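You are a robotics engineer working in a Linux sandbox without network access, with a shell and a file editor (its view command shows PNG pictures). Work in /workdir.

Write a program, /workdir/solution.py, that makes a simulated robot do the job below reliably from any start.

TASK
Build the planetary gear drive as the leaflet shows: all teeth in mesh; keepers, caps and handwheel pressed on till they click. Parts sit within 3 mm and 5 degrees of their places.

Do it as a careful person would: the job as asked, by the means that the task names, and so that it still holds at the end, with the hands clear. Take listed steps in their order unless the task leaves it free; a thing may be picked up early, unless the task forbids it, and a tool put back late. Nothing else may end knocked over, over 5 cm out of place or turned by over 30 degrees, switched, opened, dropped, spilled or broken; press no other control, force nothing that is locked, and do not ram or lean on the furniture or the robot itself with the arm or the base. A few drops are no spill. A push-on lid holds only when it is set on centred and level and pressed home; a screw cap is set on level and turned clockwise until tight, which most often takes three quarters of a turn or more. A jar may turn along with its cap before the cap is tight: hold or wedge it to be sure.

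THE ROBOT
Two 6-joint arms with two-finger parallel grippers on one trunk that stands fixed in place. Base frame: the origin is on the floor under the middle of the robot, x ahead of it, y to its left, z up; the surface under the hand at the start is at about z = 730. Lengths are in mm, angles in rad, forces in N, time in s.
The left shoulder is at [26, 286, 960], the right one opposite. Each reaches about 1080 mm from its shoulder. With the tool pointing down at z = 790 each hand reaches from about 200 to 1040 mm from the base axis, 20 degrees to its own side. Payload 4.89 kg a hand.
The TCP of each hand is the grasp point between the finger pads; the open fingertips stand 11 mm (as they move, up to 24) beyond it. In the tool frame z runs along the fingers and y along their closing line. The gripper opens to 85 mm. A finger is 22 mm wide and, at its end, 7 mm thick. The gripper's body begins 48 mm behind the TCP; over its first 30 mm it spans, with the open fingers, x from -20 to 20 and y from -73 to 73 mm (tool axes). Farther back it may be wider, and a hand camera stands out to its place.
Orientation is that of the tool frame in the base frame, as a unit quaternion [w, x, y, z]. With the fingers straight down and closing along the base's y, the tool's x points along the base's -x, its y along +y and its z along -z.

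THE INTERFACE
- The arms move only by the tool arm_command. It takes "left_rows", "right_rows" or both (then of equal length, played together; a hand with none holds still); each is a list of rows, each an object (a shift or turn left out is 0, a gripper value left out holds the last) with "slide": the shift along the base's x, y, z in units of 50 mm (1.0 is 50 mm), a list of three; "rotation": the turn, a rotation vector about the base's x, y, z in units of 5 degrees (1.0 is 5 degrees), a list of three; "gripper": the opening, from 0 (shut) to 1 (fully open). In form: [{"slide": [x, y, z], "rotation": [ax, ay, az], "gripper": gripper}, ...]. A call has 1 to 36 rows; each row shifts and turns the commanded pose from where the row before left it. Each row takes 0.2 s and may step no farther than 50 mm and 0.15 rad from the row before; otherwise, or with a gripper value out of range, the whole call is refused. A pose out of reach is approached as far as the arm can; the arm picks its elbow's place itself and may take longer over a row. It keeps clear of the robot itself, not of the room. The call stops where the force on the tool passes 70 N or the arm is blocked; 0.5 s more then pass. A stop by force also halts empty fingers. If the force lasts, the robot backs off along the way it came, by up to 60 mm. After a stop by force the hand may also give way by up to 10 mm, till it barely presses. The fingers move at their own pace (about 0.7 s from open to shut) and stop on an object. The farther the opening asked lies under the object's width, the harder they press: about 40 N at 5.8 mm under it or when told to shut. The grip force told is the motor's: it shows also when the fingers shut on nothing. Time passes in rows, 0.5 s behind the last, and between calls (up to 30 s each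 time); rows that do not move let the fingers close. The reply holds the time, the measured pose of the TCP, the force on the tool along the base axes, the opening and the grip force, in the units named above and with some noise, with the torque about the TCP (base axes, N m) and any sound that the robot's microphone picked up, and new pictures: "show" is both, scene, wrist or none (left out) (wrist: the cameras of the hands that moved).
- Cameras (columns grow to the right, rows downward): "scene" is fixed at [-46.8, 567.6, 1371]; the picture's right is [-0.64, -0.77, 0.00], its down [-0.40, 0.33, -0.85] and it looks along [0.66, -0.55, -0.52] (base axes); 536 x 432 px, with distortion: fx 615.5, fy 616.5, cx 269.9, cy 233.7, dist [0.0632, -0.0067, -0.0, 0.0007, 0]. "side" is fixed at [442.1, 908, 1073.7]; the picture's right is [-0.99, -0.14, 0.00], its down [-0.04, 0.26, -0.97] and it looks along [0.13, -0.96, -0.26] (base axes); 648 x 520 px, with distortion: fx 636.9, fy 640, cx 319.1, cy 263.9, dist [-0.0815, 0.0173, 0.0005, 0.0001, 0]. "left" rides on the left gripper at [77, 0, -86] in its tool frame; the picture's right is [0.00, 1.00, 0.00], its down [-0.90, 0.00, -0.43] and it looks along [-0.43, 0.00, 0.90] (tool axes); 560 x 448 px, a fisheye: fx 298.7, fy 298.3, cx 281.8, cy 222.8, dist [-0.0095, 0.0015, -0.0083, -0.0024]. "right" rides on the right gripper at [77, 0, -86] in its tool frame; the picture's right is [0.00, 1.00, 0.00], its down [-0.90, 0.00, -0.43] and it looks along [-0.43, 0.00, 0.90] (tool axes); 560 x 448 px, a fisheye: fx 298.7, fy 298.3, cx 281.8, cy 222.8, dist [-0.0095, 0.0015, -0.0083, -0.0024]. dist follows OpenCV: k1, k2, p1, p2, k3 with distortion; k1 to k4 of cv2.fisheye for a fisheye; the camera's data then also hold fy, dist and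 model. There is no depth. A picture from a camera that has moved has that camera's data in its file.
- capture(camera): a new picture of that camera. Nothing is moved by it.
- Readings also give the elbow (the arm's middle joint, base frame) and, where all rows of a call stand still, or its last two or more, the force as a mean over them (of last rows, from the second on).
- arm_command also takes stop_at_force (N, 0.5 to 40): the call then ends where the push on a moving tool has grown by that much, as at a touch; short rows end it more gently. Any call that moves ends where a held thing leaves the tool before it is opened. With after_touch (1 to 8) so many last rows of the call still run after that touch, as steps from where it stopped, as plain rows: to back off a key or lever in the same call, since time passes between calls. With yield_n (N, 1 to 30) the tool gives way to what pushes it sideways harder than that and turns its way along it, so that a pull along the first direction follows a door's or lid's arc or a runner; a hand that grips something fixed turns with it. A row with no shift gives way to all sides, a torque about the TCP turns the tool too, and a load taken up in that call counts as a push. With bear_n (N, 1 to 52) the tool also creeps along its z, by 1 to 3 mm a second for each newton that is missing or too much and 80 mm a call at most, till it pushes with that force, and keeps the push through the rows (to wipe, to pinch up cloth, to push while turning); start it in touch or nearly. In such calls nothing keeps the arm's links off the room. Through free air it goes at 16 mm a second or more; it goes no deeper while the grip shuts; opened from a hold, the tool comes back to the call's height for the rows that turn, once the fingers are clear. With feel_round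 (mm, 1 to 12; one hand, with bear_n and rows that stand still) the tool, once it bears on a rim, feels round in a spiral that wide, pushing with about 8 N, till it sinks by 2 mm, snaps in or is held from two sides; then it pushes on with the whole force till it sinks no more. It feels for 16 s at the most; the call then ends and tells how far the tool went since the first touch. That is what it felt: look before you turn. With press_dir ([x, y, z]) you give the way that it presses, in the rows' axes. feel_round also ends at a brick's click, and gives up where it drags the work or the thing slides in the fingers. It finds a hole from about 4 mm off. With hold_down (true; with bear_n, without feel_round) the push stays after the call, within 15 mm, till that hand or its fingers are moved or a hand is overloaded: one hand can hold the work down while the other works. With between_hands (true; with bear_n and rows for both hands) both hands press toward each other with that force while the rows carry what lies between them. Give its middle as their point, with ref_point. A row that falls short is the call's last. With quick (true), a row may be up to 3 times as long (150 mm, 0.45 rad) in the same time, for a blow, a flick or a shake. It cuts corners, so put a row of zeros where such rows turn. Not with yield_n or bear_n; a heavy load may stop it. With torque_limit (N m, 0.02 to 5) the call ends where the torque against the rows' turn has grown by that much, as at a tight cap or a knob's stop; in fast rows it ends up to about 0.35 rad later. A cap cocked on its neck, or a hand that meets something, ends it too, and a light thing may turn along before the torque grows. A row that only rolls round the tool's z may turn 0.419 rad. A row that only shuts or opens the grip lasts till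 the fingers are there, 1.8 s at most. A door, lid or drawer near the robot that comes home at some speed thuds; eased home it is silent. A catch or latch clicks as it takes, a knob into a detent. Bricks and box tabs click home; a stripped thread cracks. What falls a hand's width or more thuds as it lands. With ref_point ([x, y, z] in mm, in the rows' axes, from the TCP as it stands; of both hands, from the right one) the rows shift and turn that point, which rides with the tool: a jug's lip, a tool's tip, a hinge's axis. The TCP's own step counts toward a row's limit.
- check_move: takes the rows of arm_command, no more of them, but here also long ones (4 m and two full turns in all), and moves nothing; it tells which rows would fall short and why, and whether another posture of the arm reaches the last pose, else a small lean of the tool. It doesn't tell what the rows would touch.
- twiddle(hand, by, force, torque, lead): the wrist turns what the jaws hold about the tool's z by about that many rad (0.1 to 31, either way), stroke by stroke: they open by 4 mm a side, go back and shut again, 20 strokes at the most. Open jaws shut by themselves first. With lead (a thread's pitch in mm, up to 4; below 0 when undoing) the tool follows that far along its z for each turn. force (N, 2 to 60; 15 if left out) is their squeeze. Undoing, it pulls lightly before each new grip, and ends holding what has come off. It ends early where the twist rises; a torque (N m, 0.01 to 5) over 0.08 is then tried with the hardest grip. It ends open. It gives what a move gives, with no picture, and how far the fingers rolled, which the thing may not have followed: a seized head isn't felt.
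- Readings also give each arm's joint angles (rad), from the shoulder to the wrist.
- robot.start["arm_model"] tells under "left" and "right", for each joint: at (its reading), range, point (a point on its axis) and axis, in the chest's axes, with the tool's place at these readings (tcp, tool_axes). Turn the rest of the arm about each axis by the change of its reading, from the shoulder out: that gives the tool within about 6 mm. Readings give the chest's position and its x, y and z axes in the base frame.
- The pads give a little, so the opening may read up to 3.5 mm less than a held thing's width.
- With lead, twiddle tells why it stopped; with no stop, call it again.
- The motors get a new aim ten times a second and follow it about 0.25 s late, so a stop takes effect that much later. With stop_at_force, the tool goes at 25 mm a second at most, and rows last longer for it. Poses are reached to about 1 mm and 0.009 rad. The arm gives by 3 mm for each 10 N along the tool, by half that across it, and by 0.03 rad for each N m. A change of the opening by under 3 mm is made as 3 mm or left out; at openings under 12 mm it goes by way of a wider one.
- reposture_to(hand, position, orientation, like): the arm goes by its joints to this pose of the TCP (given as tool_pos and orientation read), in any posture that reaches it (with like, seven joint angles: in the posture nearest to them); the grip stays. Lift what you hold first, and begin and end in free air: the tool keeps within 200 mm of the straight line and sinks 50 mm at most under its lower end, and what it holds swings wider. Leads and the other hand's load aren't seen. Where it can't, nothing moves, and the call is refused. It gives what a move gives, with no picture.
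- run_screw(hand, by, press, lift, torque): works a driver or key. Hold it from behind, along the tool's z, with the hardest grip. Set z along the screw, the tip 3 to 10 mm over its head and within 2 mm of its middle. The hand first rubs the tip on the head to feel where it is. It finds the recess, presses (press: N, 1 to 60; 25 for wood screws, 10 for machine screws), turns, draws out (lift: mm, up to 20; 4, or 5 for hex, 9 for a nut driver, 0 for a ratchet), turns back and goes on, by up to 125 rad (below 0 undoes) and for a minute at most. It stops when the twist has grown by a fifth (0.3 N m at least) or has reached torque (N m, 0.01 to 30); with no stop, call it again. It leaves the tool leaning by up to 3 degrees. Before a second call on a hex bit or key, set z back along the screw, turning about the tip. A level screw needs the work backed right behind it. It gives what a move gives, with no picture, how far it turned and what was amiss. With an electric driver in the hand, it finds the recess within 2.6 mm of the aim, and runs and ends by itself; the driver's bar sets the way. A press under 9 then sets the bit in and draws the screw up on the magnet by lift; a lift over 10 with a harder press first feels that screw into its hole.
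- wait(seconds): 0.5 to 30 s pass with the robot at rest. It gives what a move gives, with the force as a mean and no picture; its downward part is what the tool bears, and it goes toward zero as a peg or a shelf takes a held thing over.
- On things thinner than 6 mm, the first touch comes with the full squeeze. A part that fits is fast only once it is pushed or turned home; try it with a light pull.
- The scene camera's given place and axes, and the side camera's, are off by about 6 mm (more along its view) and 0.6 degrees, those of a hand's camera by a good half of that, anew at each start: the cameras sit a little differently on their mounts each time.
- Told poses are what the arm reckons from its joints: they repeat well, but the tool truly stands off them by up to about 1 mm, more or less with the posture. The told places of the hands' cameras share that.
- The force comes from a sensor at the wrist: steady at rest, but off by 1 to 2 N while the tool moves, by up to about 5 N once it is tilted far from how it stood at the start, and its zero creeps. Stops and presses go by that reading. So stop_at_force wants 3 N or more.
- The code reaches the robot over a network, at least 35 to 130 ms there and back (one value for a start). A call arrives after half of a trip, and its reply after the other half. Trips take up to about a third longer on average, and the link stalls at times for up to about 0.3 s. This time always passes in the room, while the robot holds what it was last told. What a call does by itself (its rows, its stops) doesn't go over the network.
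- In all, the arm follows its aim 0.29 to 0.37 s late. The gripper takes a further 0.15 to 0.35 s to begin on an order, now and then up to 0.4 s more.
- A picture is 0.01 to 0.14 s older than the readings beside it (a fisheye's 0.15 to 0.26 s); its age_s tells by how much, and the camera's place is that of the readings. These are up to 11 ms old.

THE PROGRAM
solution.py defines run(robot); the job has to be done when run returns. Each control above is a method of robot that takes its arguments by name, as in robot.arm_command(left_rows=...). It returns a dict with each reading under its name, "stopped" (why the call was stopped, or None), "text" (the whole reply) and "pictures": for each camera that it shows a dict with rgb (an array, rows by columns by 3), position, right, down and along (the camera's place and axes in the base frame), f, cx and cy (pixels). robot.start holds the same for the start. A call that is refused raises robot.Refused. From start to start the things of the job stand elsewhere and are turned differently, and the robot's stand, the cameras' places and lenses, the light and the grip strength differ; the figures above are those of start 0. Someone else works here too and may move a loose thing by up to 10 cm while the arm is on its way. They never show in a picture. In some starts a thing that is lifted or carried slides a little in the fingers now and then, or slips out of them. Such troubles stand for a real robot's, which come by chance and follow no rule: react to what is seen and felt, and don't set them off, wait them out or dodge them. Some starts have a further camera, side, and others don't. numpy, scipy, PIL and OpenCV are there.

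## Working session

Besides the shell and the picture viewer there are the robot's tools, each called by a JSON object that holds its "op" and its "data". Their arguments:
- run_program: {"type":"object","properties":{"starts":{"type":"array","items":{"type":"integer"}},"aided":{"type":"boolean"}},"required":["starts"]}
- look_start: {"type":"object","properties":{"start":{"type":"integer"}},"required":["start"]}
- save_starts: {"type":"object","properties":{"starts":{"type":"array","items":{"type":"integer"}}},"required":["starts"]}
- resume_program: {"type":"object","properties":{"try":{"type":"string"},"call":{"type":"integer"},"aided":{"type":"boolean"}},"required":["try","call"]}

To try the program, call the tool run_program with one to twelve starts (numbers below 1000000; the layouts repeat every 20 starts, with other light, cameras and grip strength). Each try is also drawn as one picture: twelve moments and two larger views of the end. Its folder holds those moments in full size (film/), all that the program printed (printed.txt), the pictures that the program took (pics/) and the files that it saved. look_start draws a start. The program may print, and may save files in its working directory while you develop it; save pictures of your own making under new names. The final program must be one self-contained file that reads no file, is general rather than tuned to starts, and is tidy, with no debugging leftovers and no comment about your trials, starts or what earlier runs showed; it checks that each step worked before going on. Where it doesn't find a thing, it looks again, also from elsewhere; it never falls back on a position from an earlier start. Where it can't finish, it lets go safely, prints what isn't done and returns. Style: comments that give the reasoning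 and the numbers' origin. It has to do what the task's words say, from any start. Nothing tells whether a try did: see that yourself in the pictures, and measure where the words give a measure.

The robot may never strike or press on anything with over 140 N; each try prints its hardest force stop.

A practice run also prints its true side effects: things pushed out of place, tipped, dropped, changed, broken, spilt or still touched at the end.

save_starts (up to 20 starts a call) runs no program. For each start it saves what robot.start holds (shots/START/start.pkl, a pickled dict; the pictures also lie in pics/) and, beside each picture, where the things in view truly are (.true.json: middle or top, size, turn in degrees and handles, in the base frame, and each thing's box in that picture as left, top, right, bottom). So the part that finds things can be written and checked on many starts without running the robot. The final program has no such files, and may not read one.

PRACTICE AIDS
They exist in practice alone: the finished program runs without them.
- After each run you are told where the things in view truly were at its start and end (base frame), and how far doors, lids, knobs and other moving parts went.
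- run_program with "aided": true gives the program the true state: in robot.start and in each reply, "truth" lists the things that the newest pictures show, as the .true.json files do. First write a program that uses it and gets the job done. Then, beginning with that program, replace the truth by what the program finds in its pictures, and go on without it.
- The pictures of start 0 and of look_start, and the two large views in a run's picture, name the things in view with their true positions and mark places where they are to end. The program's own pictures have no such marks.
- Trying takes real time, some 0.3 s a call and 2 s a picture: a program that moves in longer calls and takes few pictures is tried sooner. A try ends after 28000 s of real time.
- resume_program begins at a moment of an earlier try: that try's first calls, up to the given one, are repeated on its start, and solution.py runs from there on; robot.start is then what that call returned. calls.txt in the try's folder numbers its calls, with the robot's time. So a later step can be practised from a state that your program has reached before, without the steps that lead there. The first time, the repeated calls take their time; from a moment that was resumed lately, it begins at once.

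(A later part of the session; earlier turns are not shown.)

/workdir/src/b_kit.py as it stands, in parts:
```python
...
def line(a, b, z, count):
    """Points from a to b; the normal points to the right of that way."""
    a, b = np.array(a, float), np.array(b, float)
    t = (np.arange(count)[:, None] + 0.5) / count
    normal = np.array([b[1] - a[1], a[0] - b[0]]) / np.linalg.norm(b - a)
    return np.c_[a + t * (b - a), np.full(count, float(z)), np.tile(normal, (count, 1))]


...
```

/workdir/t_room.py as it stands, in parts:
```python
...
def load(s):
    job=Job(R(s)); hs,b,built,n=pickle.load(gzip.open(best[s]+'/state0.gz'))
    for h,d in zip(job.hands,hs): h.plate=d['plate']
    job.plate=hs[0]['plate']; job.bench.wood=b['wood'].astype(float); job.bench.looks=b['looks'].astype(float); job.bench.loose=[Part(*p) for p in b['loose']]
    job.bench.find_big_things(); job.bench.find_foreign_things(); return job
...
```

```bash
cd /workdir && grep -v "   view" runs/033_start119/trace.txt | cut -c1-230 | sed -n 1,120p
```

```text
63 t142 r n2  pos[574.4  -40.2  806.14] yaw-0 F[-0.1, -0.5, 1.1] M[0.08, -0.02, 0.02] w12.8 g0 
64 t144 r n2  pos[573.7  -39.4  828.14] yaw-0 F[0.4, -0.2, -0.1] M[0.04, 0.06, 0.0] w85.2 g0 
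65 t145 r n1  pos[573.7  -39.4  828.14] yaw0 F[0.0, -0.2, -0.3] M[0.02, 0.0, -0.01] w85.2 g0 
# after bearing [-2.66 -0.56  0.    0.  ] 0.13 0.18
66 t146 r n4  pos[613.1  -39.9  914.14] yaw0 F[0.0, -0.2, 0.3] M[0.02, 0.01, 0.0] w85.2 g0 
67 t147 r n1  pos[612.9  -39.8  913.84] yaw0 F[0.1, 0.1, 0.4] M[-0.02, 0.04, -0.01] w85.2 g0 
# blobs [535.71 -39.29] [([454.0, 32.0], 0.43), ([477.0, -1.0], 0.36), ([462.0, -10.0], 0.28)]
68 t150 r n6  pos[504.4   31.8  819.64] yaw0 F[0.7, -0.6, 0.7] M[0.09, 0.1, 0.02] w85.2 g0 
69 t151 r n1  pos[504.5   31.7  819.84] yaw0 F[0.6, -0.4, 0.3] M[0.07, 0.09, 0.02] w85.2 g0 
70 t153 r n4  pos[504.5  146.1  819.64] yaw0 F[0.3, -0.5, 0.4] M[0.07, 0.03, -0.01] w85.2 g0 
71 t154 r n1  pos[504.5  146.   819.64] yaw0 F[-0.1, -0.5, 0.4] M[0.07, -0.02, -0.01] w85.2 g0 
72 t156 r n5  pos[399.3   31.9  820.04] yaw0 F[0.0, 0.5, 0.3] M[-0.06, 0.01, 0.01] w85.2 g0 
73 t157 r n1  pos[399.4   32.1  820.04] yaw0 F[0.0, 0.1, 0.4] M[-0.02, 0.03, 0.01] w85.2 g0 
74 t158 r n5  pos[504.   -82.3  820.14] yaw0 F[-0.2, 0.5, 0.0] M[-0.06, -0.01, 0.0] w85.2 g0 
75 t159 r n1  pos[504.1  -82.5  820.04] yaw0 F[-0.4, 0.6, 0.0] M[-0.08, -0.04, 0.0] w85.2 g0 
# stray bearing [467.99  25.2  768.29] axis [-0.94  0.01 -0.33] [-0.32  0.05]
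76 t164 r n4  pos[527.1   -1.3  819.94] yaw0 F[-0.3, -0.1, 0.6] M[0.0, -0.03, 0.0] w85.2 g0 
77 t165 r n1  pos[527.1   -1.3  819.94] yaw0 F[-0.2, 0.0, 0.6] M[-0.02, -0.05, 0.01] w85.2 g0 
78 t167 r n4  pos[527.1  113.9  819.74] yaw0 F[-0.1, -0.2, 0.3] M[0.03, -0.01, -0.01] w85.2 g0 
79 t168 r n1  pos[527.2  113.5  819.74] yaw0 F[0.3, 0.2, 0.1] M[-0.02, 0.03, 0.0] w85.2 g0 
80 t169 r n5  pos[421.4   -1.6  820.24] yaw0 F[0.8, 0.4, 0.1] M[-0.07, 0.13, 0.02] w85.2 g0 
81 t170 r n1  pos[421.5   -1.3  820.24] yaw0 F[0.4, 0.5, 0.4] M[-0.06, 0.05, 0.01] w85.2 g0 
82 t172 r n5  pos[ 527.3  -115.5   820.14] yaw0 F[0.6, 0.1, 0.1] M[-0.02, 0.09, 0.02] w85.2 g0 
83 t173 r n1  pos[ 527.2  -115.2   820.04] yaw0 F[0.4, 0.2, 0.2] M[-0.04, 0.07, 0.01] w85.2 g0 
# stray bearing [485.86  -1.7  785.36] axis [-0.97 -0.01 -0.24] [-0.17  0.11]
84 t179 r n4  pos[512.3   -9.9  819.94] yaw0 F[0.4, 0.5, 0.1] M[-0.06, 0.08, -0.01] w85.2 g0 
85 t180 r n1  pos[512.5  -10.1  820.04] yaw0 F[0.6, 0.4, 0.1] M[-0.04, 0.09, 0.0] w85.2 g0 
86 t182 r n4  pos[511.8  104.3  819.94] yaw0 F[0.6, -0.7, -0.1] M[0.1, 0.09, 0.01] w85.2 g0 
87 t183 r n1  pos[512.   104.   820.04] yaw0 F[0.8, -0.1, 0.1] M[0.02, 0.11, 0.0] w85.2 g0 
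88 t184 r n5  pos[406.3  -10.7  819.74] yaw0 F[0.1, 0.6, 1.0] M[-0.07, 0.04, 0.01] w85.2 g0 
89 t185 r n1  pos[406.5  -10.2  819.74] yaw0 F[-0.2, 0.0, 0.5] M[0.0, -0.01, 0.0] w85.2 g0 
90 t187 r n5  pos[ 512.5  -124.7   820.34] yaw0 F[-0.2, 0.8, 0.5] M[-0.12, -0.01, 0.0] w85.2 g0 
91 t188 r n1  pos[ 512.3  -124.5   820.24] yaw0 F[-0.6, 0.8, 0.0] M[-0.12, -0.07, 0.0] w85.2 g0 
# stray bearing [470.53  -4.24 784.52] axis [ 0.95 -0.01  0.32] [-0.23  0.1 ]
92 t193 r n5  pos[602.5  -39.2  913.64] yaw0 F[0.8, 0.1, 0.3] M[-0.03, 0.1, 0.0] w85.2 g0 
93 t194 r n1  pos[602.6  -39.4  913.74] yaw0 F[0.6, 0.1, 0.4] M[-0.02, 0.09, 0.0] w85.2 g0 
# blobs [525.71 -39.29] []
94 t198 r n12  pos[ 399.9  -379.9   999.74] yaw0 F[0.5, -0.6, 0.0] M[0.1, 0.07, 0.01] w85.2 g0 
95 t202 l n13  pos[712.1   70.7  912.89] yaw0 F[-0.4, 0.2, 1.4] M[-0.04, -0.06, 0.0] w85.2 g0 
96 t202 l n1  pos[712.1   71.   913.19] yaw0 F[-0.3, 0.1, 1.4] M[-0.02, -0.05, 0.0] w85.2 g0 
# blobs [635.71  70.71] [([518.0, 274.0], 0.34), ([560.0, 89.0], 0.32)]
97 t206 l n8  pos[568.   274.9  819.39] yaw0 F[0.2, -0.8, 0.3] M[0.12, 0.0, 0.01] w85.2 g0 
98 t207 l n1  pos[568.1  274.7  819.39] yaw0 F[0.0, -0.4, 0.4] M[0.06, -0.01, 0.01] w85.2 g0 
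99 t209 l n4  pos[568.   388.8  819.69] yaw0 F[-0.1, -0.7, 0.6] M[0.07, -0.02, 0.01] w85.2 g0 
100 t210 l n1  pos[568.   388.8  819.79] yaw0 F[-0.1, -0.9, 0.7] M[0.11, -0.04, 0.01] w85.2 g0 
101 t211 l n5  pos[462.7  275.   820.19] yaw0 F[1.1, 0.2, 1.0] M[-0.03, 0.15, 0.01] w85.2 g0 
102 t212 l n1  pos[462.5  274.8  820.09] yaw0 F[1.0, -0.4, 1.0] M[0.05, 0.13, 0.01] w85.2 g0 
103 t214 l n5  pos[568.5  159.6  819.29] yaw0 F[0.2, -0.4, 1.3] M[0.04, 0.02, 0.01] w85.2 g0 
104 t215 l n1  pos[568.4  159.9  819.29] yaw0 F[0.1, -0.2, 1.3] M[0.02, 0.02, 0.01] w85.2 g0 
# stray bearing [533.01 272.02 787.49] axis [-0.93 -0.01 -0.36] [-0.11 -0.07]
105 t221 l n4  pos[609.8   89.   819.89] yaw0 F[0.0, -0.4, 0.8] M[0.05, 0.01, 0.0] w85.2 g0 
106 t222 l n1  pos[609.8   89.2  820.09] yaw0 F[-0.2, -0.2, 1.0] M[0.01, -0.03, 0.01] w85.2 g0 
107 t224 l n4  pos[610.7  203.7  820.49] yaw0 F[-0.1, -0.6, 0.8] M[0.06, -0.03, 0.01] w85.2 g0 
108 t225 l n1  pos[610.6  203.5  820.29] yaw0 F[-0.2, -0.6, 0.7] M[0.07, -0.04, 0.01] w85.2 g0 
109 t227 l n5  pos[504.8   88.7  820.39] yaw0 F[-0.3, 0.0, 0.8] M[-0.02, -0.03, -0.01] w85.2 g0 
110 t228 l n1  pos[505.    88.8  820.49] yaw0 F[-0.4, 0.2, 1.1] M[-0.04, -0.05, -0.01] w85.2 g0 
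111 t229 l n5  pos[610.5  -25.4  820.29] yaw0 F[-0.2, -0.3, 0.9] M[0.03, -0.01, 0.02] w85.2 g0 
112 t230 l n1  pos[610.5  -25.4  820.19] yaw0 F[0.1, -0.5, 1.3] M[0.05, 0.02, 0.02] w85.2 g0 
# stray bearing [571.58  86.37 779.22] axis [ 0.97 -0.03  0.25] [-0.21 -0.12]
113 t238 l n14  pos[399.9  379.8  999.89] yaw0 F[0.1, -0.5, 0.4] M[0.06, 0.0, -0.01] w85.2 g0 
114 t241 r n11  pos[ 713.2  -149.2   913.64] yaw0 F[-0.1, -0.4, 0.6] M[0.06, -0.01, 0.0] w85.2 g0 
115 t242 r n1  pos[ 713.2  -149.4   913.74] yaw0 F[0.1, -0.4, 0.5] M[0.06, 0.02, 0.0] w85.2 g0 
# blobs [ 635.71 -149.29] [([529.0, 77.0], 0.65), ([545.0, 1.0], 0.59), ([941.0, -285.0], 0.29)]
116 t246 r n11  pos[ 399.9  -380.4   999.54] yaw0 F[0.7, 0.3, 0.3] M[-0.06, 0.1, -0.01] w85.2 g0 
117 t249 l n11  pos[578.7   77.7  819.29] yaw0 F[-0.4, -0.7, 1.1] M[0.08, -0.05, 0.0] w85.2 g0 
118 t250 l n1  pos[578.7   77.9  819.39] yaw0 F[-0.4, -0.6, 0.9] M[0.06, -0.05, 0.01] w85.2 g0 
119 t252 l n4  pos[579.   192.5  819.69] yaw0 F[0.1, -0.3, 0.7] M[0.04, 0.02, 0.0] w85.2 g0 
120 t253 l n1  pos[579.1  192.6  819.69] yaw0 F[-0.2, -0.5, 1.0] M[0.06, -0.04, 0.0] w85.2 g0 
121 t254 l n5  pos[473.    78.1  819.59] yaw0 F[0.3, 0.3, 0.9] M[-0.04, 0.05, 0.0] w85.2 g0 
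122 t255 l n1  pos[473.3   78.2  819.69] yaw0 F[0.5, 0.2, 1.2] M[-0.02, 0.08, 0.0] w85.2 g0 
123 t257 l n5  pos[579.9  -36.2  819.59] yaw0 F[-0.3, -0.3, 1.4] M[0.03, -0.04, 0.0] w85.2 g0 
124 t258 l n1  pos[579.8  -36.2  819.69] yaw0 F[-0.3, -0.4, 1.2] M[0.04, -0.03, 0.0] w85.2 g0 
# stray bearing [530.69  67.76 740.61] axis [-0.   -0.99  0.12] [-0.38  0.05]
125 t264 l n3  pos[596.1    1.8  820.19] yaw0 F[0.1, -0.7, 0.8] M[0.1, 0.01, 0.01] w85.2 g0 
126 t264 l n1  pos[596.     1.6  820.09] yaw0 F[0.1, -0.7, 0.5] M[0.09, 0.0, 0.01] w85.2 g0 
127 t266 l n4  pos[595.8  115.4  820.29] yaw0 F[-0.1, -0.7, 1.3] M[0.09, -0.01, 0.02] w85.2 g0 
128 t267 l n1  pos[595.8  115.2  820.19] yaw0 F[-0.1, -0.6, 1.0] M[0.06, -0.01, 0.0] w85.2 g0 
129 t269 l n5  pos[490.3    0.5  819.69] yaw0 F[0.3, 0.1, 0.6] M[-0.02, 0.05, 0.01] w85.2 g0 
130 t270 l n1  pos[490.5    0.8  819.79] yaw0 F[0.2, 0.1, 0.4] M[-0.01, 0.03, 0.01] w85.2 g0 
131 t271 l n5  pos[ 596.2  -113.6   819.99] yaw0 F[0.1, 0.3, 1.2] M[-0.06, 0.02, 0.0] w85.2 g0 
132 t272 l n1  pos[ 596.2  -113.3   819.99] yaw0 F[0.1, 0.3, 1.3] M[-0.06, 0.01, 0.0] w85.2 g0 
# stray bearing [555.72  -8.84 763.13] axis [0.98 0.01 0.2 ] [-0.1  -0.11]
133 t281 l n16  pos[399.1  379.4  999.89] yaw0 F[-0.8, -0.5, 0.9] M[0.06, -0.12, 0.0] w85.2 g0 
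134 t284 r n13  pos[ 811.7  -285.3   819.94] yaw0 F[0.0, -0.2, 0.8] M[0.02, 0.0, 0.01] w85.2 g0 
135 t285 r n1  pos[ 812.   -285.8   819.94] yaw0 F[0.0, -0.1, 0.4] M[0.03, -0.01, 0.01] w85.2 g0 
136 t287 r n4  pos[ 811.6  -171.1   819.44] yaw0 F[0.5, -0.5, 0.4] M[0.09, 0.07, 0.02] w85.2 g0 
137 t288 r n1  pos[ 811.6  -171.3   819.54] yaw0 F[0.4, -0.6, 0.6] M[0.11, 0.06, 0.02] w85.2 g0 
138 t289 r n4  pos[ 807.   -285.7   820.24] yaw0 F[-0.1, -0.3, 0.8] M[0.06, 0.02, 0.01] w85.2 g0 
139 t290 r n1  pos[ 807.   -285.3   820.04] yaw0 F[0.0, -0.4, 0.6] M[0.06, 0.0, 0.0] w85.2 g0 
140 t291 r n1  pos[ 766.7  -286.1   819.84] yaw0 F[1.5, -0.8, 0.7] M[0.12, 0.21, 0.01] w85.2 g0 
141 t293 r n5  pos[ 921.8  -400.1   820.04] yaw0 F[0.1, 0.4, 0.7] M[-0.06, 0.01, 0.0] w85.2 g0 
142 t294 r n3  pos[ 947.4  -398.9   820.64] yaw0 F[0.5, 0.3, 0.3] M[-0.06, 0.06, 0.02] w85.2 g0 stops so far: 1, the hardest at 70 N | stopped in row 3 (right hand): the force on the tool passed its limit at 70 N (the readings are
143 t296 r n4  pos[ 947.   -399.2   820.54] yaw0 F[-0.4, 0.4, 0.1] M[-0.06, -0.03, 0.01] w85.2 g0 stops so far: 1, the hardest at 70 N
# TROUBLE the right arm: stopped in row 3 (right hand): the force on the tool passed its limit at 70 N (the readings are from after the stop); the commanded pose is now the measured one
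144 t297 r n1  pos[ 947.   -399.2   820.44] yaw0 F[0.1, 0.0, 0.0] M[0.0, 0.01, 0.0] w85.2 g0 stops so far: 1, the hardest at 70 N
145 t299 r n2  pos[ 867.3  -398.5   820.74] yaw0 F[0.3, -0.4, 0.1] M[0.06, 0.03, 0.01] w85.2 g0 stops so far: 1, the hardest at 70 N
146 t302 r n13  pos[494.3  -37.8  828.34] yaw0 F[1.0, -0.4, 0.6] M[0.07, 0.14, 0.01] w85.2 g0 stops so far: 1, the hardest at 70 N
147 t304 r n3  pos[573.5  -39.3  827.74] yaw0 F[0.1, -0.4, 0.9] M[0.06, 0.03, 0.0] w85.2 g0 stops so far: 1, the hardest at 70 N
148 t305 r n1  pos[573.6  -39.3  827.74] yaw0 F[0.4, -0.2, 0.6] M[0.01, 0.06, 0.01] w85.2 g0 stops so far: 1, the hardest at 70 N
# after bearing [-2.19 -0.97  0.    0.  ] 0.14 0.18
149 t307 r n4  pos[611.9  -39.1  914.44] yaw0 F[0.1, -0.1, 0.8] M[0.0, 0.03, 0.01] w85.2 g0 stops so far: 1, the hardest at 70 N
150 t308 r n1  pos[612.1  -39.3  914.34] yaw0 F[0.1, 0.2, 0.5] M[-0.05, 0.04, 0.01] w85.2 g0 stops so far: 1, the hardest at 70 N
# blobs [535.71 -39.29] [([453.0, 33.0], 0.4), ([477.0, -2.0], 0.34), ([464.0, -12.0], 0.27)]
151 t311 r n6  pos[503.    32.3  820.14] yaw0 F[0.7, -0.3, 1.1] M[0.04, 0.09, 0.01] w85.2 g0 stops so far: 1, the hardest at 70 N
152 t312 r n1  pos[503.1   32.2  820.24] yaw0 F[0.6, -0.2, 1.1] M[0.03, 0.09, 0.01] w85.2 g0 stops so far: 1, the hardest at 70 N
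153 t314 r n4  pos[503.3  147.5  819.84] yaw0 F[0.3, -0.7, 1.0] M[0.09, 0.04, 0.01] w85.2 g0 stops so far: 1, the hardest at 70 N
154 t315 r n1  pos[503.3  147.4  819.94] yaw0 F[0.2, -0.2, 1.3] M[0.01, 0.04, 0.02] w85.2 g0 stops so far: 1, the hardest at 70 N
155 t316 r n5  pos[397.5   32.4  820.44] yaw0 F[0.7, -0.2, -0.1] M[0.02, 0.09, 0.01] w85.2 g0 stops so far: 1, the hardest at 70 N
156 t317 r n1  pos[397.6   32.5  820.44] yaw0 F[0.4, -0.7, 0.0] M[0.1, 0.06, 0.02] w85.2 g0 stops so far: 1, the hardest at 70 N
157 t319 r n5  pos[503.5  -81.7  820.64] yaw0 F[0.1, -0.4, 0.2] M[0.07, 0.04, 0.0] w85.2 g0 stops so far: 1, the hardest at 70 N
158 t320 r n1  pos[503.4  -81.6  820.64] yaw0 F[0.2, -0.4, 0.5] M[0.08, 0.04, -0.01] w85.2 g0 stops so far: 1, the hardest at 70 N
# stray bearing [468.44  28.55 767.22] axis [-0.94  0.01 -0.34] [-0.28  0.06]
159 t325 r n4  pos[526.9   -1.6  820.24] yaw0 F[0.7, -0.7, 0.9] M[0.11, 0.1, 0.0] w85.2 g0 stops so far: 1, the hardest at 70 N
160 t326 r n1  pos[526.9   -1.9  820.14] yaw0 F[0.4, -0.8, 0.9] M[0.12, 0.07, 0.0] w85.2 g0 stops so far: 1, the hardest at 70 N
161 t328 r n4  pos[527.6  113.   820.24] yaw0 F[0.2, -1.0, 0.8] M[0.13, 0.03, 0.0] w85.2 g0 stops so far: 1, the hardest at 70 N
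162 t329 r n1  pos[527.7  112.7  820.24] yaw0 F[0.0, -0.8, 0.8] M[0.12, 0.0, 0.01] w85.2 g0 stops so far: 1, the hardest at 70 N
163 t330 r n5  pos[421.7   -1.7  820.34] yaw0 F[0.0, 0.2, 0.2] M[-0.03, -0.01, 0.01] w85.2 g0 stops so far: 1, the hardest at 70 N
164 t331 r n1  pos[421.8   -1.6  820.34] yaw0 F[0.2, -0.1, 0.5] M[0.02, 0.02, 0.01] w85.2 g0 stops so far: 1, the hardest at 70 N
165 t333 r n5  pos[ 527.6  -116.3   820.54] yaw0 F[0.1, 0.1, 0.4] M[-0.02, 0.01, 0.0] w85.2 g0 stops so far: 1, the hardest at 70 N
166 t334 r n1  pos[ 527.7  -116.5   820.44] yaw0 F[0.1, -0.1, 0.6] M[0.02, 0.02, -0.01] w85.2 g0 stops so far: 1, the hardest at 70 N
```

```bash
cd /workdir && grep -n "blobs\|stray\|TROUBLE\|spot\|set down" runs/033_start119/trace.txt | cut -c1-200; sed -n 112,150p runs/032_start119/trace.txt | grep "#" | cut -c1-200; cat sheet.py; grep -B3 -A3 "^142 " runs/033_start119/trace.txt | cut -c1-120
```

```text
9:# blobs [535.71 -39.29] [([454.0, 32.0], 0.43), ([477.0, -1.0], 0.36), ([462.0, -10.0], 0.28)]
22:# stray bearing [467.99  25.2  768.29] axis [-0.94  0.01 -0.33] [-0.32  0.05]
35:# stray bearing [485.86  -1.7  785.36] axis [-0.97 -0.01 -0.24] [-0.17  0.11]
48:# stray bearing [470.53  -4.24 784.52] axis [ 0.95 -0.01  0.32] [-0.23  0.1 ]
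52:# blobs [525.71 -39.29] []
57:# blobs [635.71  70.71] [([518.0, 274.0], 0.34), ([560.0, 89.0], 0.32)]
70:# stray bearing [533.01 272.02 787.49] axis [-0.93 -0.01 -0.36] [-0.11 -0.07]
83:# stray bearing [571.58  86.37 779.22] axis [ 0.97 -0.03  0.25] [-0.21 -0.12]
88:# blobs [ 635.71 -149.29] [([529.0, 77.0], 0.65), ([545.0, 1.0], 0.59), ([941.0, -285.0], 0.29)]
102:# stray bearing [530.69  67.76 740.61] axis [-0.   -0.99  0.12] [-0.38  0.05]
115:# stray bearing [555.72  -8.84 763.13] axis [0.98 0.01 0.2 ] [-0.1  -0.11]
130:# TROUBLE the right arm: stopped in row 3 (right hand): the force on the tool passed its limit at 70 N (the readings are from after the stop); the commanded pose is now the measured one
142:# blobs [535.71 -39.29] [([453.0, 33.0], 0.4), ([477.0, -2.0], 0.34), ([464.0, -12.0], 0.27)]
155:# stray bearing [468.44  28.55 767.22] axis [-0.94  0.01 -0.34] [-0.28  0.06]
168:# stray bearing [485.54   1.78 786.46] axis [-0.97 -0.   -0.25] [-0.18  0.09]
181:# stray bearing [470.62  -3.01 784.86] axis [ 0.96 -0.    0.29] [-0.22  0.1 ]
185:# blobs [525.71 -39.29] []
190:# blobs [635.71  70.71] [([560.0, 89.0], 0.36), ([518.0, 274.0], 0.34)]
203:# stray bearing [567.66  93.82 791.12] axis [-0.98  0.02 -0.22] [-0.15 -0.08]
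216:# stray bearing [510.84 281.95 740.95] axis [-1.    0.   -0.07] [-0.31 -0.08]
221:# blobs [ 635.71 -149.29] [([528.0, 77.0], 0.63), ([534.0, -1.0], 0.56), ([943.0, -286.0], 0.47), ([549.0, -9.0], 0.25)]
235:# stray bearing [526.58  67.68 740.63] axis [-0.02 -0.99  0.12] [-0.39  0.05]
248:# stray bearing [558.4   -5.63 772.09] axis [-0.61 -0.53 -0.59] [-0.03 -0.1 ]
263:# TROUBLE the right arm: stopped in row 2 (right hand): the force on the tool passed its limit at 70 N (the readings are from after the stop); the commanded pose is now the measured one
275:# blobs [535.71 -39.29] [([463.0, 30.0], 0.41), ([475.0, -3.0], 0.38), ([460.0, -10.0], 0.3), ([451.0, 42.0], 0.29)]
288:# stray bearing [487.3   24.55 770.48] axis [-0.95 -0.   -0.31] [-0.06  0.11]
301:# stray bearing [485.19   0.88 741.64] axis [ 0.97 -0.    0.24] [-0.31  0.17]
314:# stray bearing [477.03 -10.89 744.37] axis [ 0.95 -0.01  0.32] [-0.33  0.01]
318:# blobs [525.71 -39.29] []
323:# blobs [635.71  70.71] [([520.0, 274.0], 0.34), ([560.0, 88.0], 0.3)]
336:# stray bearing [531.04 278.01 793.49] axis [-0.95 -0.04 -0.3 ] [-0.12 -0.07]
349:# stray bearing [569.23  95.28 783.83] axis [-0.97  0.01 -0.25] [-0.19 -0.11]
354:# blobs [ 635.71 -149.29] [([546.0, 0.0], 0.61), ([528.0, 77.0], 0.58), ([944.0, -286.0], 0.37), ([539.0, -15.0], 0.26)]
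367:# stray bearing [554.69  -4.24 756.31] axis [ 0.98 -0.    0.19] [-0.1  -0.08]
381:# stray bearing [525.17  67.72 740.78] axis [ 0.01  0.99 -0.12] [-0.39  0.05]
396:# TROUBLE the right arm: stopped in row 3 (right hand): the force on the tool passed its limit at 70 N (the readings are from after the stop); the commanded pose is now the measured one
408:# blobs [535.71 -39.29] [([454.0, 37.0], 0.37), ([477.0, -3.0], 0.36), ([463.0, -13.0], 0.28)]
421:# stray bearing [476.73  28.22 761.94] axis [ 0.95 -0.    0.32] [-0.22  0.12]
434:# stray bearing [485.93  -4.43 785.03] axis [-0.97  0.01 -0.25] [-0.14  0.11]
447:# stray bearing [471.4   -7.84 782.83] axis [ 0.95 -0.    0.31] [-0.24  0.11]
451:# blobs [525.71 -39.29] []
456:# blobs [635.71  70.71] [([518.0, 272.0], 0.39), ([560.0, 88.0], 0.38)]
469:# stray bearing [524.68 277.01 791.49] axis [-0.97  0.05 -0.22] [-0.17 -0.07]
482:# stray bearing [568.21  87.46 788.47] axis [ 0.97 -0.06  0.22] [-0.17 -0.09]
487:# blobs [ 635.71 -149.29] [([529.0, 76.0], 0.62), ([544.0, 4.0], 0.49), ([944.0, -287.0], 0.46)]
501:# stray bearing [531.49  68.11 741.14] axis [ 0.   -0.99  0.11] [-0.36  0.04]
514:# stray bearing [559.08 -10.15 764.6 ] axis [-0.97 -0.03 -0.26] [-0.11 -0.1 ]
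529:# TROUBLE the right arm: it fell short
535:# TROUBLE the right arm: it fell short
545:# blobs [535.71 -39.29] [([454.0, 32.0], 0.44), ([476.0, -3.0], 0.37), ([461.0, -10.0], 0.26)]
558:# stray bearing [461.7   29.93 785.79] axis [0.95 0.08 0.31] [-0.21 -0.05]
571:# stray bearing [485.28   7.36 742.34] axis [0.97 0.01 0.25] [-0.32  0.19]
584:# stray bearing [471.08  -9.51 781.62] axis [0.95 0.01 0.3 ] [-0.22  0.1 ]
588:# blobs [525.71 -39.29] [([412.0, 207.0], 0.28)]
602:# stray bearing [424.42 211.01 788.23] axis [ 0.95 -0.01  0.31] [-0.15 -0.04]
606:# blobs [635.71  70.71] [([560.0, 89.0], 0.33), ([518.0, 276.0], 0.33)]
619:# stray bearing [594.55  82.53 766.39] axis [-0.15  0.77 -0.62] [-0.04 -0.1 ]
632:# stray bearing [516.88 276.52 740.65] axis [-0.99 -0.   -0.14] [-0.3 -0.1]
637:# blobs [ 635.71 -149.29] [([528.0, 76.0], 0.58), ([534.0, -1.0], 0.58), ([943.0, -285.0], 0.51)]
651:# stray bearing [524.8   67.73 742.44] axis [-0.   -0.99  0.11] [-0.39  0.04]
664:# stray bearing [558.86  -5.9  765.02] axis [-0.94 -0.03 -0.33] [-0.04 -0.09]
679:# TROUBLE the right arm: stopped in row 3 (right hand): the force on the tool passed its limit at 70 N (the readings are from after the stop); the commanded pose is now the measured one
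691:# blobs [535.71 -39.29] [([454.0, 32.0], 0.43), ([476.0, -3.0], 0.33)]
704:# stray bearing [466.65  35.18 787.07] axis [-0.93 -0.   -0.36] [-0.15  0.05]
717:# stray bearing [484.97   1.49 744.  ] axis [0.97 0.01 0.26] [-0.31  0.19]
721:# blobs [525.71 -39.29] []
726:# blobs [635.71  70.71] [([520.0, 272.0], 0.33), ([560.0, 88.0], 0.29)]
739:# stray bearing [537.54 266.5  792.21] axis [-0.95  0.06 -0.31] [-0.05 -0.1 ]
752:# stray bearing [567.82  92.12 790.62] axis [ 0.98 -0.01  0.2 ] [-0.16 -0.08]
757:# blobs [ 635.71 -149.29] [([529.0, 78.0], 0.66), ([546.0, 1.0], 0.59), ([943.0, -285.0], 0.47)]
771:# stray bearing [525.67  67.7  741.08] axis [-0.01 -1.    0.09] [-0.36  0.04]
784:# stray bearing [556.37  -5.76 746.06] axis [0.98 0.07 0.17] [-0.1  -0.12]
799:# TROUBLE the right arm: stopped in row 3 (right hand): the force on the tool passed its limit at 70 N (the readings are from after the stop); the commanded pose is now the measured one
811:# blobs [535.71 -39.29] [([454.0, 36.0], 0.37), ([477.0, -2.0], 0.36)]
824:# stray bearing [460.9   41.02 785.55] axis [ 0.95 -0.01  0.3 ] [-0.21 -0.02]
837:# stray bearing [486.11   0.14 785.06] axis [-0.97 -0.01 -0.25] [-0.18  0.1 ]
841:# blobs [525.71 -39.29] []
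846:# blobs [635.71  70.71] [([518.0, 274.0], 0.33), ([560.0, 88.0], 0.31)]
859:# stray bearing [526.26 277.73 789.97] axis [-0.97  0.1  -0.22] [-0.18 -0.09]
872:# stray bearing [567.13  89.35 793.65] axis [-0.98  0.02 -0.22] [-0.15 -0.08]
877:# blobs [ 635.71 -149.29] [([528.0, 76.0], 0.65), ([942.0, -284.0], 0.45)]
891:# stray bearing [532.54  67.6  740.7 ] axis [-0.01 -0.99  0.11] [-0.37  0.04]
907:# stray bearing [ 932.67 -273.1   764.89] axis [-0.55 -0.01 -0.84] [ 0.2  -0.06]
912:# blobs [465.71  70.71] [([431.0, -51.0], 0.78), ([774.0, 205.0], 0.3), ([660.0, 175.0], 0.25)]
926:# stray bearing [429.31 -47.71 741.34] axis [0.01 1.   0.02] [0.5  0.16]
927:# stray grip [429.31 -47.71 767.81] [-0.71  0.    0.  ] 11 3 cost 9.03 room 50.0
934:# spot [ 420. -160.  730.] 37.75
939:# set down [ 420.33 -159.67  741.67] [0.8 0.5 0.4]
945:# blobs [ 380.33 -159.67] [([422.0, -159.0], 0.61)]
958:# stray bearing [ 421.67 -159.    741.74] axis [-0.99 -0.01 -0.11] [0.48 0.22]
959:# stray grip [ 431.27 -158.82  758.36] [  1.05 -30.    45.  ] 22 6.0 cost 2.01 room 50.0
966:# spot [ 400. -320.  730.] 31.05
971:# set down [ 399.85 -319.68  741.77] [ 0.2  1.5 -1.1]
977:# blobs [ 359.85 -319.68] [([399.0, -320.0], 1.0)]
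990:# stray bearing [ 399.34 -319.65  735.1 ] axis [-0.04  0.03  1.  ] [0.62 0.44]
# TROUBLE fake drop
# after bearing [-1.36 -1.07  0.    0.  ] 0.14 0.19
# blobs [ 463.34 -110.66] [([380.0, -21.0], 0.48), ([430.0, -43.0], 0.44)]
# stray bearing [380.6  -37.61 741.27] axis [-0.98 -0.07 -0.19] [-0.35 -0.01]
# stray bearing [429.69 -48.15 741.22] axis [ 0.03  1.   -0.  ] [0.45 0.16]
# stray grip [429.23 -61.72 757.79] [-91.96 -45.    44.92] 22 3 cost 3.1 room -4.08
import glob,cv2,numpy as np,os,sys
run,a,b=sys.argv[1],int(sys.argv[2]),int(sys.argv[3])
fs=sorted(glob.glob('/workdir/runs/%s/pics/*.png'%run))
sel=[f for f in fs if a<=int(os.path.basename(f)[:3])<=b][:12]
ims=[]
for f in sel:
    im=cv2.imread(f); im=cv2.resize(im,(350,280)); cv2.putText(im,os.path.basename(f),(5,20),0,0.6,(0,255,255),2); ims.append(im)
while len(ims)%4: ims.append(0*ims[0])
cv2.imwrite('/workdir/v/a.png',np.vstack([np.hstack(ims[i:i+4]) for i in range(0,len(ims),4)]))
   view 35
140 t291 r n1  pos[ 766.7  -286.1   819.84] yaw0 F[1.5, -0.8, 0.7] M[0.12, 0.21, 0.01] w85.2 g0 
141 t293 r n5  pos[ 921.8  -400.1   820.04] yaw0 F[0.1, 0.4, 0.7] M[-0.06, 0.01, 0.0] w85.2 g0 
142 t294 r n3  pos[ 947.4  -398.9   820.64] yaw0 F[0.5, 0.3, 0.3] M[-0.06, 0.06, 0.02] w85.2 g0 stops so far: 1, the har
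143 t296 r n4  pos[ 947.   -399.2   820.54] yaw0 F[-0.4, 0.4, 0.1] M[-0.06, -0.03, 0.01] w85.2 g0 stops so far: 1, the h
# TROUBLE the right arm: stopped in row 3 (right hand): the force on the tool passed its limit at 70 N (the readings are
144 t297 r n1  pos[ 947.   -399.2   820.44] yaw0 F[0.1, 0.0, 0.0] M[0.0, 0.01, 0.0] w85.2 g0 stops so far: 1, the hardes
```

View /workdir/runs/033_start119/film.png

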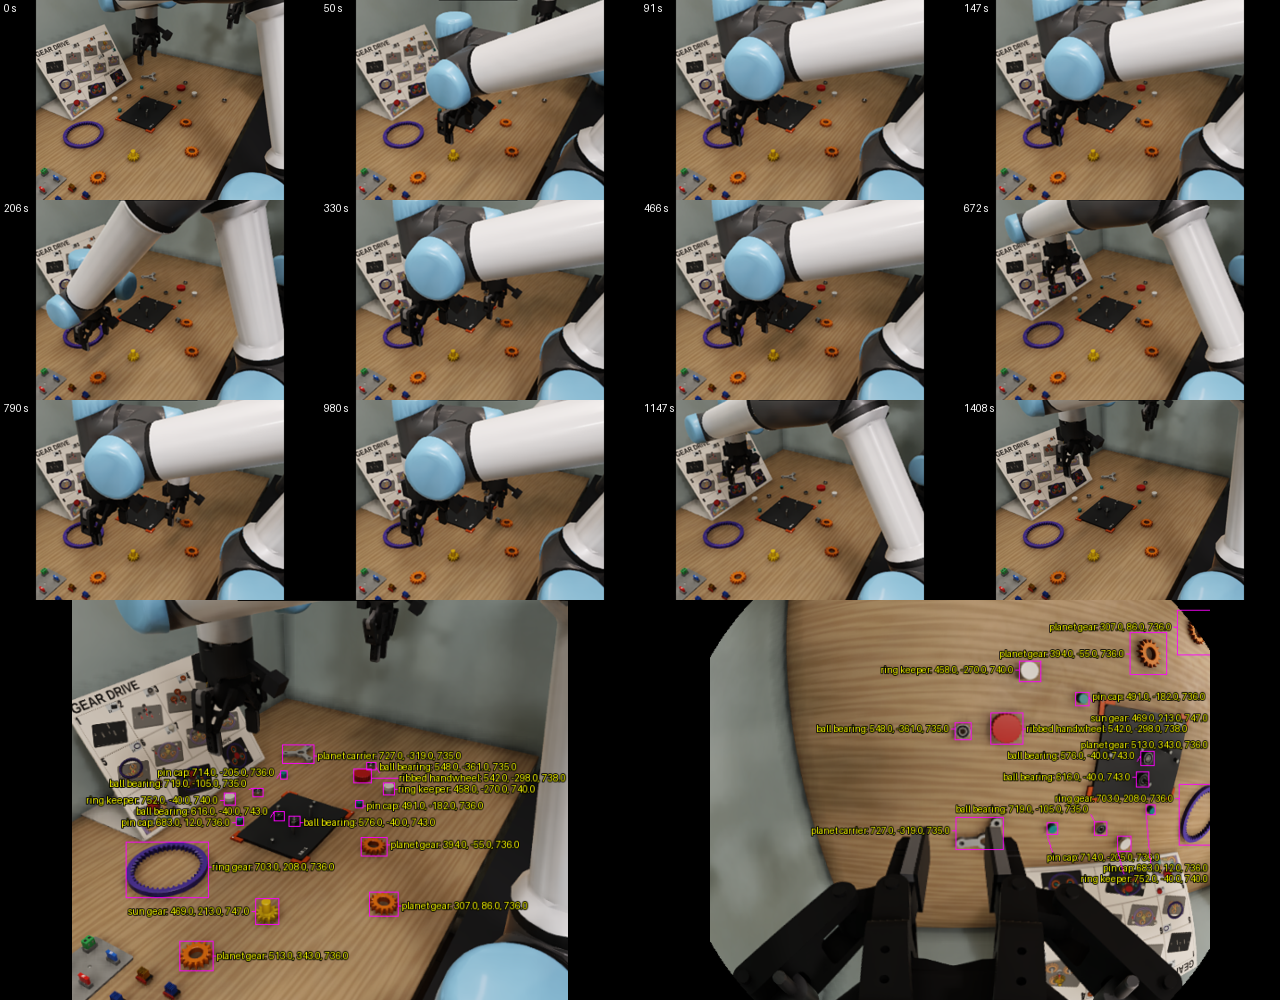

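```bash
cd /workdir && python3 - <<'E'
import gzip,pickle,glob,numpy as np,cv2
fs=sorted(glob.glob('runs/0*/state0.gz'))
print(len(fs))
seen={}
for f in fs:
    s=int(f.split('start')[1].split('/')[0])%20
    seen[s]=f
ims=[]
for s in sorted(seen):
    try: hs,b,built,n=pickle.load(gzip.open(seen[s]))
    except Exception as e: print(s,e); continue
    wood=b['wood'].astype(float); looks=b['looks'].astype(float)
    bare=wood>0.6*looks
    xs=600+(np.arange(401)-200)*4
    rows=xs[bare.sum(1)>40]; rows2=xs[bare.sum(1)>10]
    print(s,seen[s],'x range',rows.min(),rows.max(),rows2.max(),'ends',np.round(b['ends']),'plate',hs[0]['plate'][:2].round())
    im=np.zeros((401,401,3),np.uint8); im[looks>0]=(90,90,90); im[bare]=(60,140,200)
    im[b['rise']>0,0]=255
    im=im[::-1,::-1][50:330]
    cv2.putText(im:=np.ascontiguousarray(im),str(s),(5,20),0,0.7,(0,255,255),2)
    cv2.line(im,(0,50),(400,50),(0,0,255),1)
    ims.append(cv2.resize(im,(320,224)))
while len(ims)%4: ims.append(0*ims[0])
cv2.imwrite('v/a.png',np.vstack([np.hstack(ims[i:i+4]) for i in range(0,len(ims),4)]))
E
```

```text
45
0 runs/029_start100/state0.gz x range 232 1032 1044 ends [-594.  610.] plate [626.  10.]
1 runs/022_start1/state0.gz x range 176 984 992 ends [-590.  622.] plate [575.  10.]Traceback (most recent call last):
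  File "<stdin>", line 16, in <module>
KeyError: 'ends'
```

View /workdir/v/a.png

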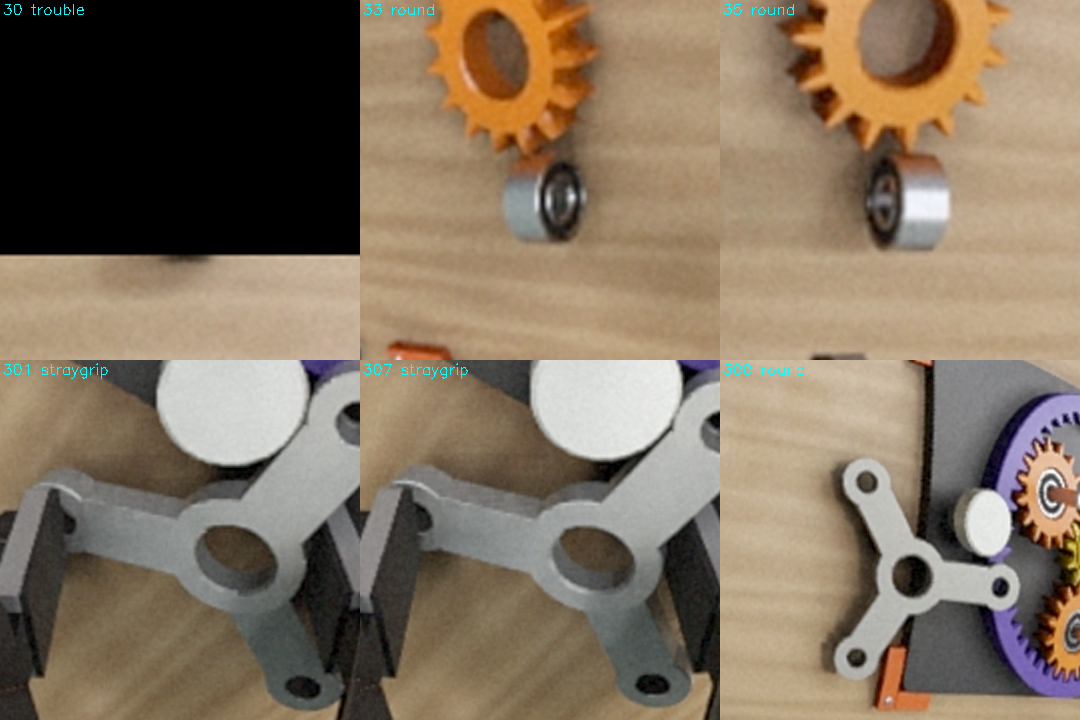

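```bash
cd /workdir && cat > maps.py <<'E'
import gzip,pickle,glob,numpy as np,cv2
fs=sorted(glob.glob('runs/0*/state0.gz'))
seen={}
for f in fs:
    s=int(f.split('start')[1].split('/')[0])%20
    seen[s]=f
ims=[]
for s in sorted(seen):
    hs,b,built,n=pickle.load(gzip.open(seen[s]))
    if 'wood' not in b: print(s,'old'); continue
    wood=b['wood'].astype(float); looks=b['looks'].astype(float)
    bare=wood>0.6*looks
    xs=600+(np.arange(401)-200)*4
    rows=xs[bare.sum(1)>40]; rows2=xs[bare.sum(1)>10]
    print(s,seen[s],'x range',rows.min(),rows.max(),rows2.max(),'looked to',xs[(looks>0).sum(1)>40].max(),'plate',hs[0]['plate'][:2].round())
    im=np.zeros((401,401,3),np.uint8); im[looks>0]=(90,90,90); im[bare]=(60,140,200)
    im[b['rise']>0,0]=255
    im=im[::-1,::-1][50:330]
    cv2.putText(im:=np.ascontiguousarray(im),str(s),(5,20),0,0.7,(0,255,255),2)
    cv2.line(im,(0,50),(400,50),(0,0,255),1)
    ims.append(cv2.resize(im,(320,224)))
while len(ims)%4: ims.append(0*ims[0])
cv2.imwrite('v/a.png',np.vstack([np.hstack(ims[i:i+4]) for i in range(0,len(ims),4)]))
E
python3 maps.py
```

```text
0 runs/029_start100/state0.gz x range 232 1032 1044 looked to 1044 plate [626.  10.]
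1 runs/022_start1/state0.gz x range 176 984 992 looked to 996 plate [575.  10.]
2 runs/014_start22/state0.gz x range 236 1028 1044 looked to 1044 plate [625.  10.]
3 runs/029_start103/state0.gz x range 228 1032 1044 looked to 1044 plate [626.  11.]
4 runs/014_start24/state0.gz x range 184 980 992 looked to 992 plate [575.  10.]
5 runs/012_start5/state0.gz x range 228 1028 1048 looked to 1044 plate [625. -40.]
6 runs/025_start6/state0.gz x range 228 1032 1044 looked to 1044 plate [625.  10.]
7 runs/014_start27/state0.gz x range 180 980 996 looked to 996 plate [575.  10.]
8 runs/029_start108/state0.gz x range 320 1132 1144 looked to 1144 plate [725.  10.]
9 runs/012_start9/state0.gz x range 224 1028 1044 looked to 1044 plate [624.  10.]
10 runs/032_start110/state0.gz x range 328 1132 1144 looked to 1144 plate [725. -90.]
11 runs/013_start11/state0.gz x range 228 1028 1040 looked to 1040 plate [625.  10.]
12 runs/013_start12/state0.gz x range 180 980 992 looked to 992 plate [575.  10.]
13 runs/013_start13/state0.gz x range 224 1032 1040 looked to 1040 plate [625.  10.]
14 runs/013_start14/state0.gz x range 232 1032 1040 looked to 1040 plate [625.  10.]
15 runs/029_start115/state0.gz x range 180 980 992 looked to 992 plate [574. -40.]
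16 runs/013_start16/state0.gz x range 276 1080 1092 looked to 1092 plate [675. -40.]
17 runs/032_start117/state0.gz x range 284 1080 1096 looked to 1092 plate [675.  10.]
18 runs/032_start118/state0.gz x range 184 980 996 looked to 996 plate [576. -40.]
19 runs/032_start119/state0.gz x range 184 980 996 looked to 996 plate [576. -39.]
```

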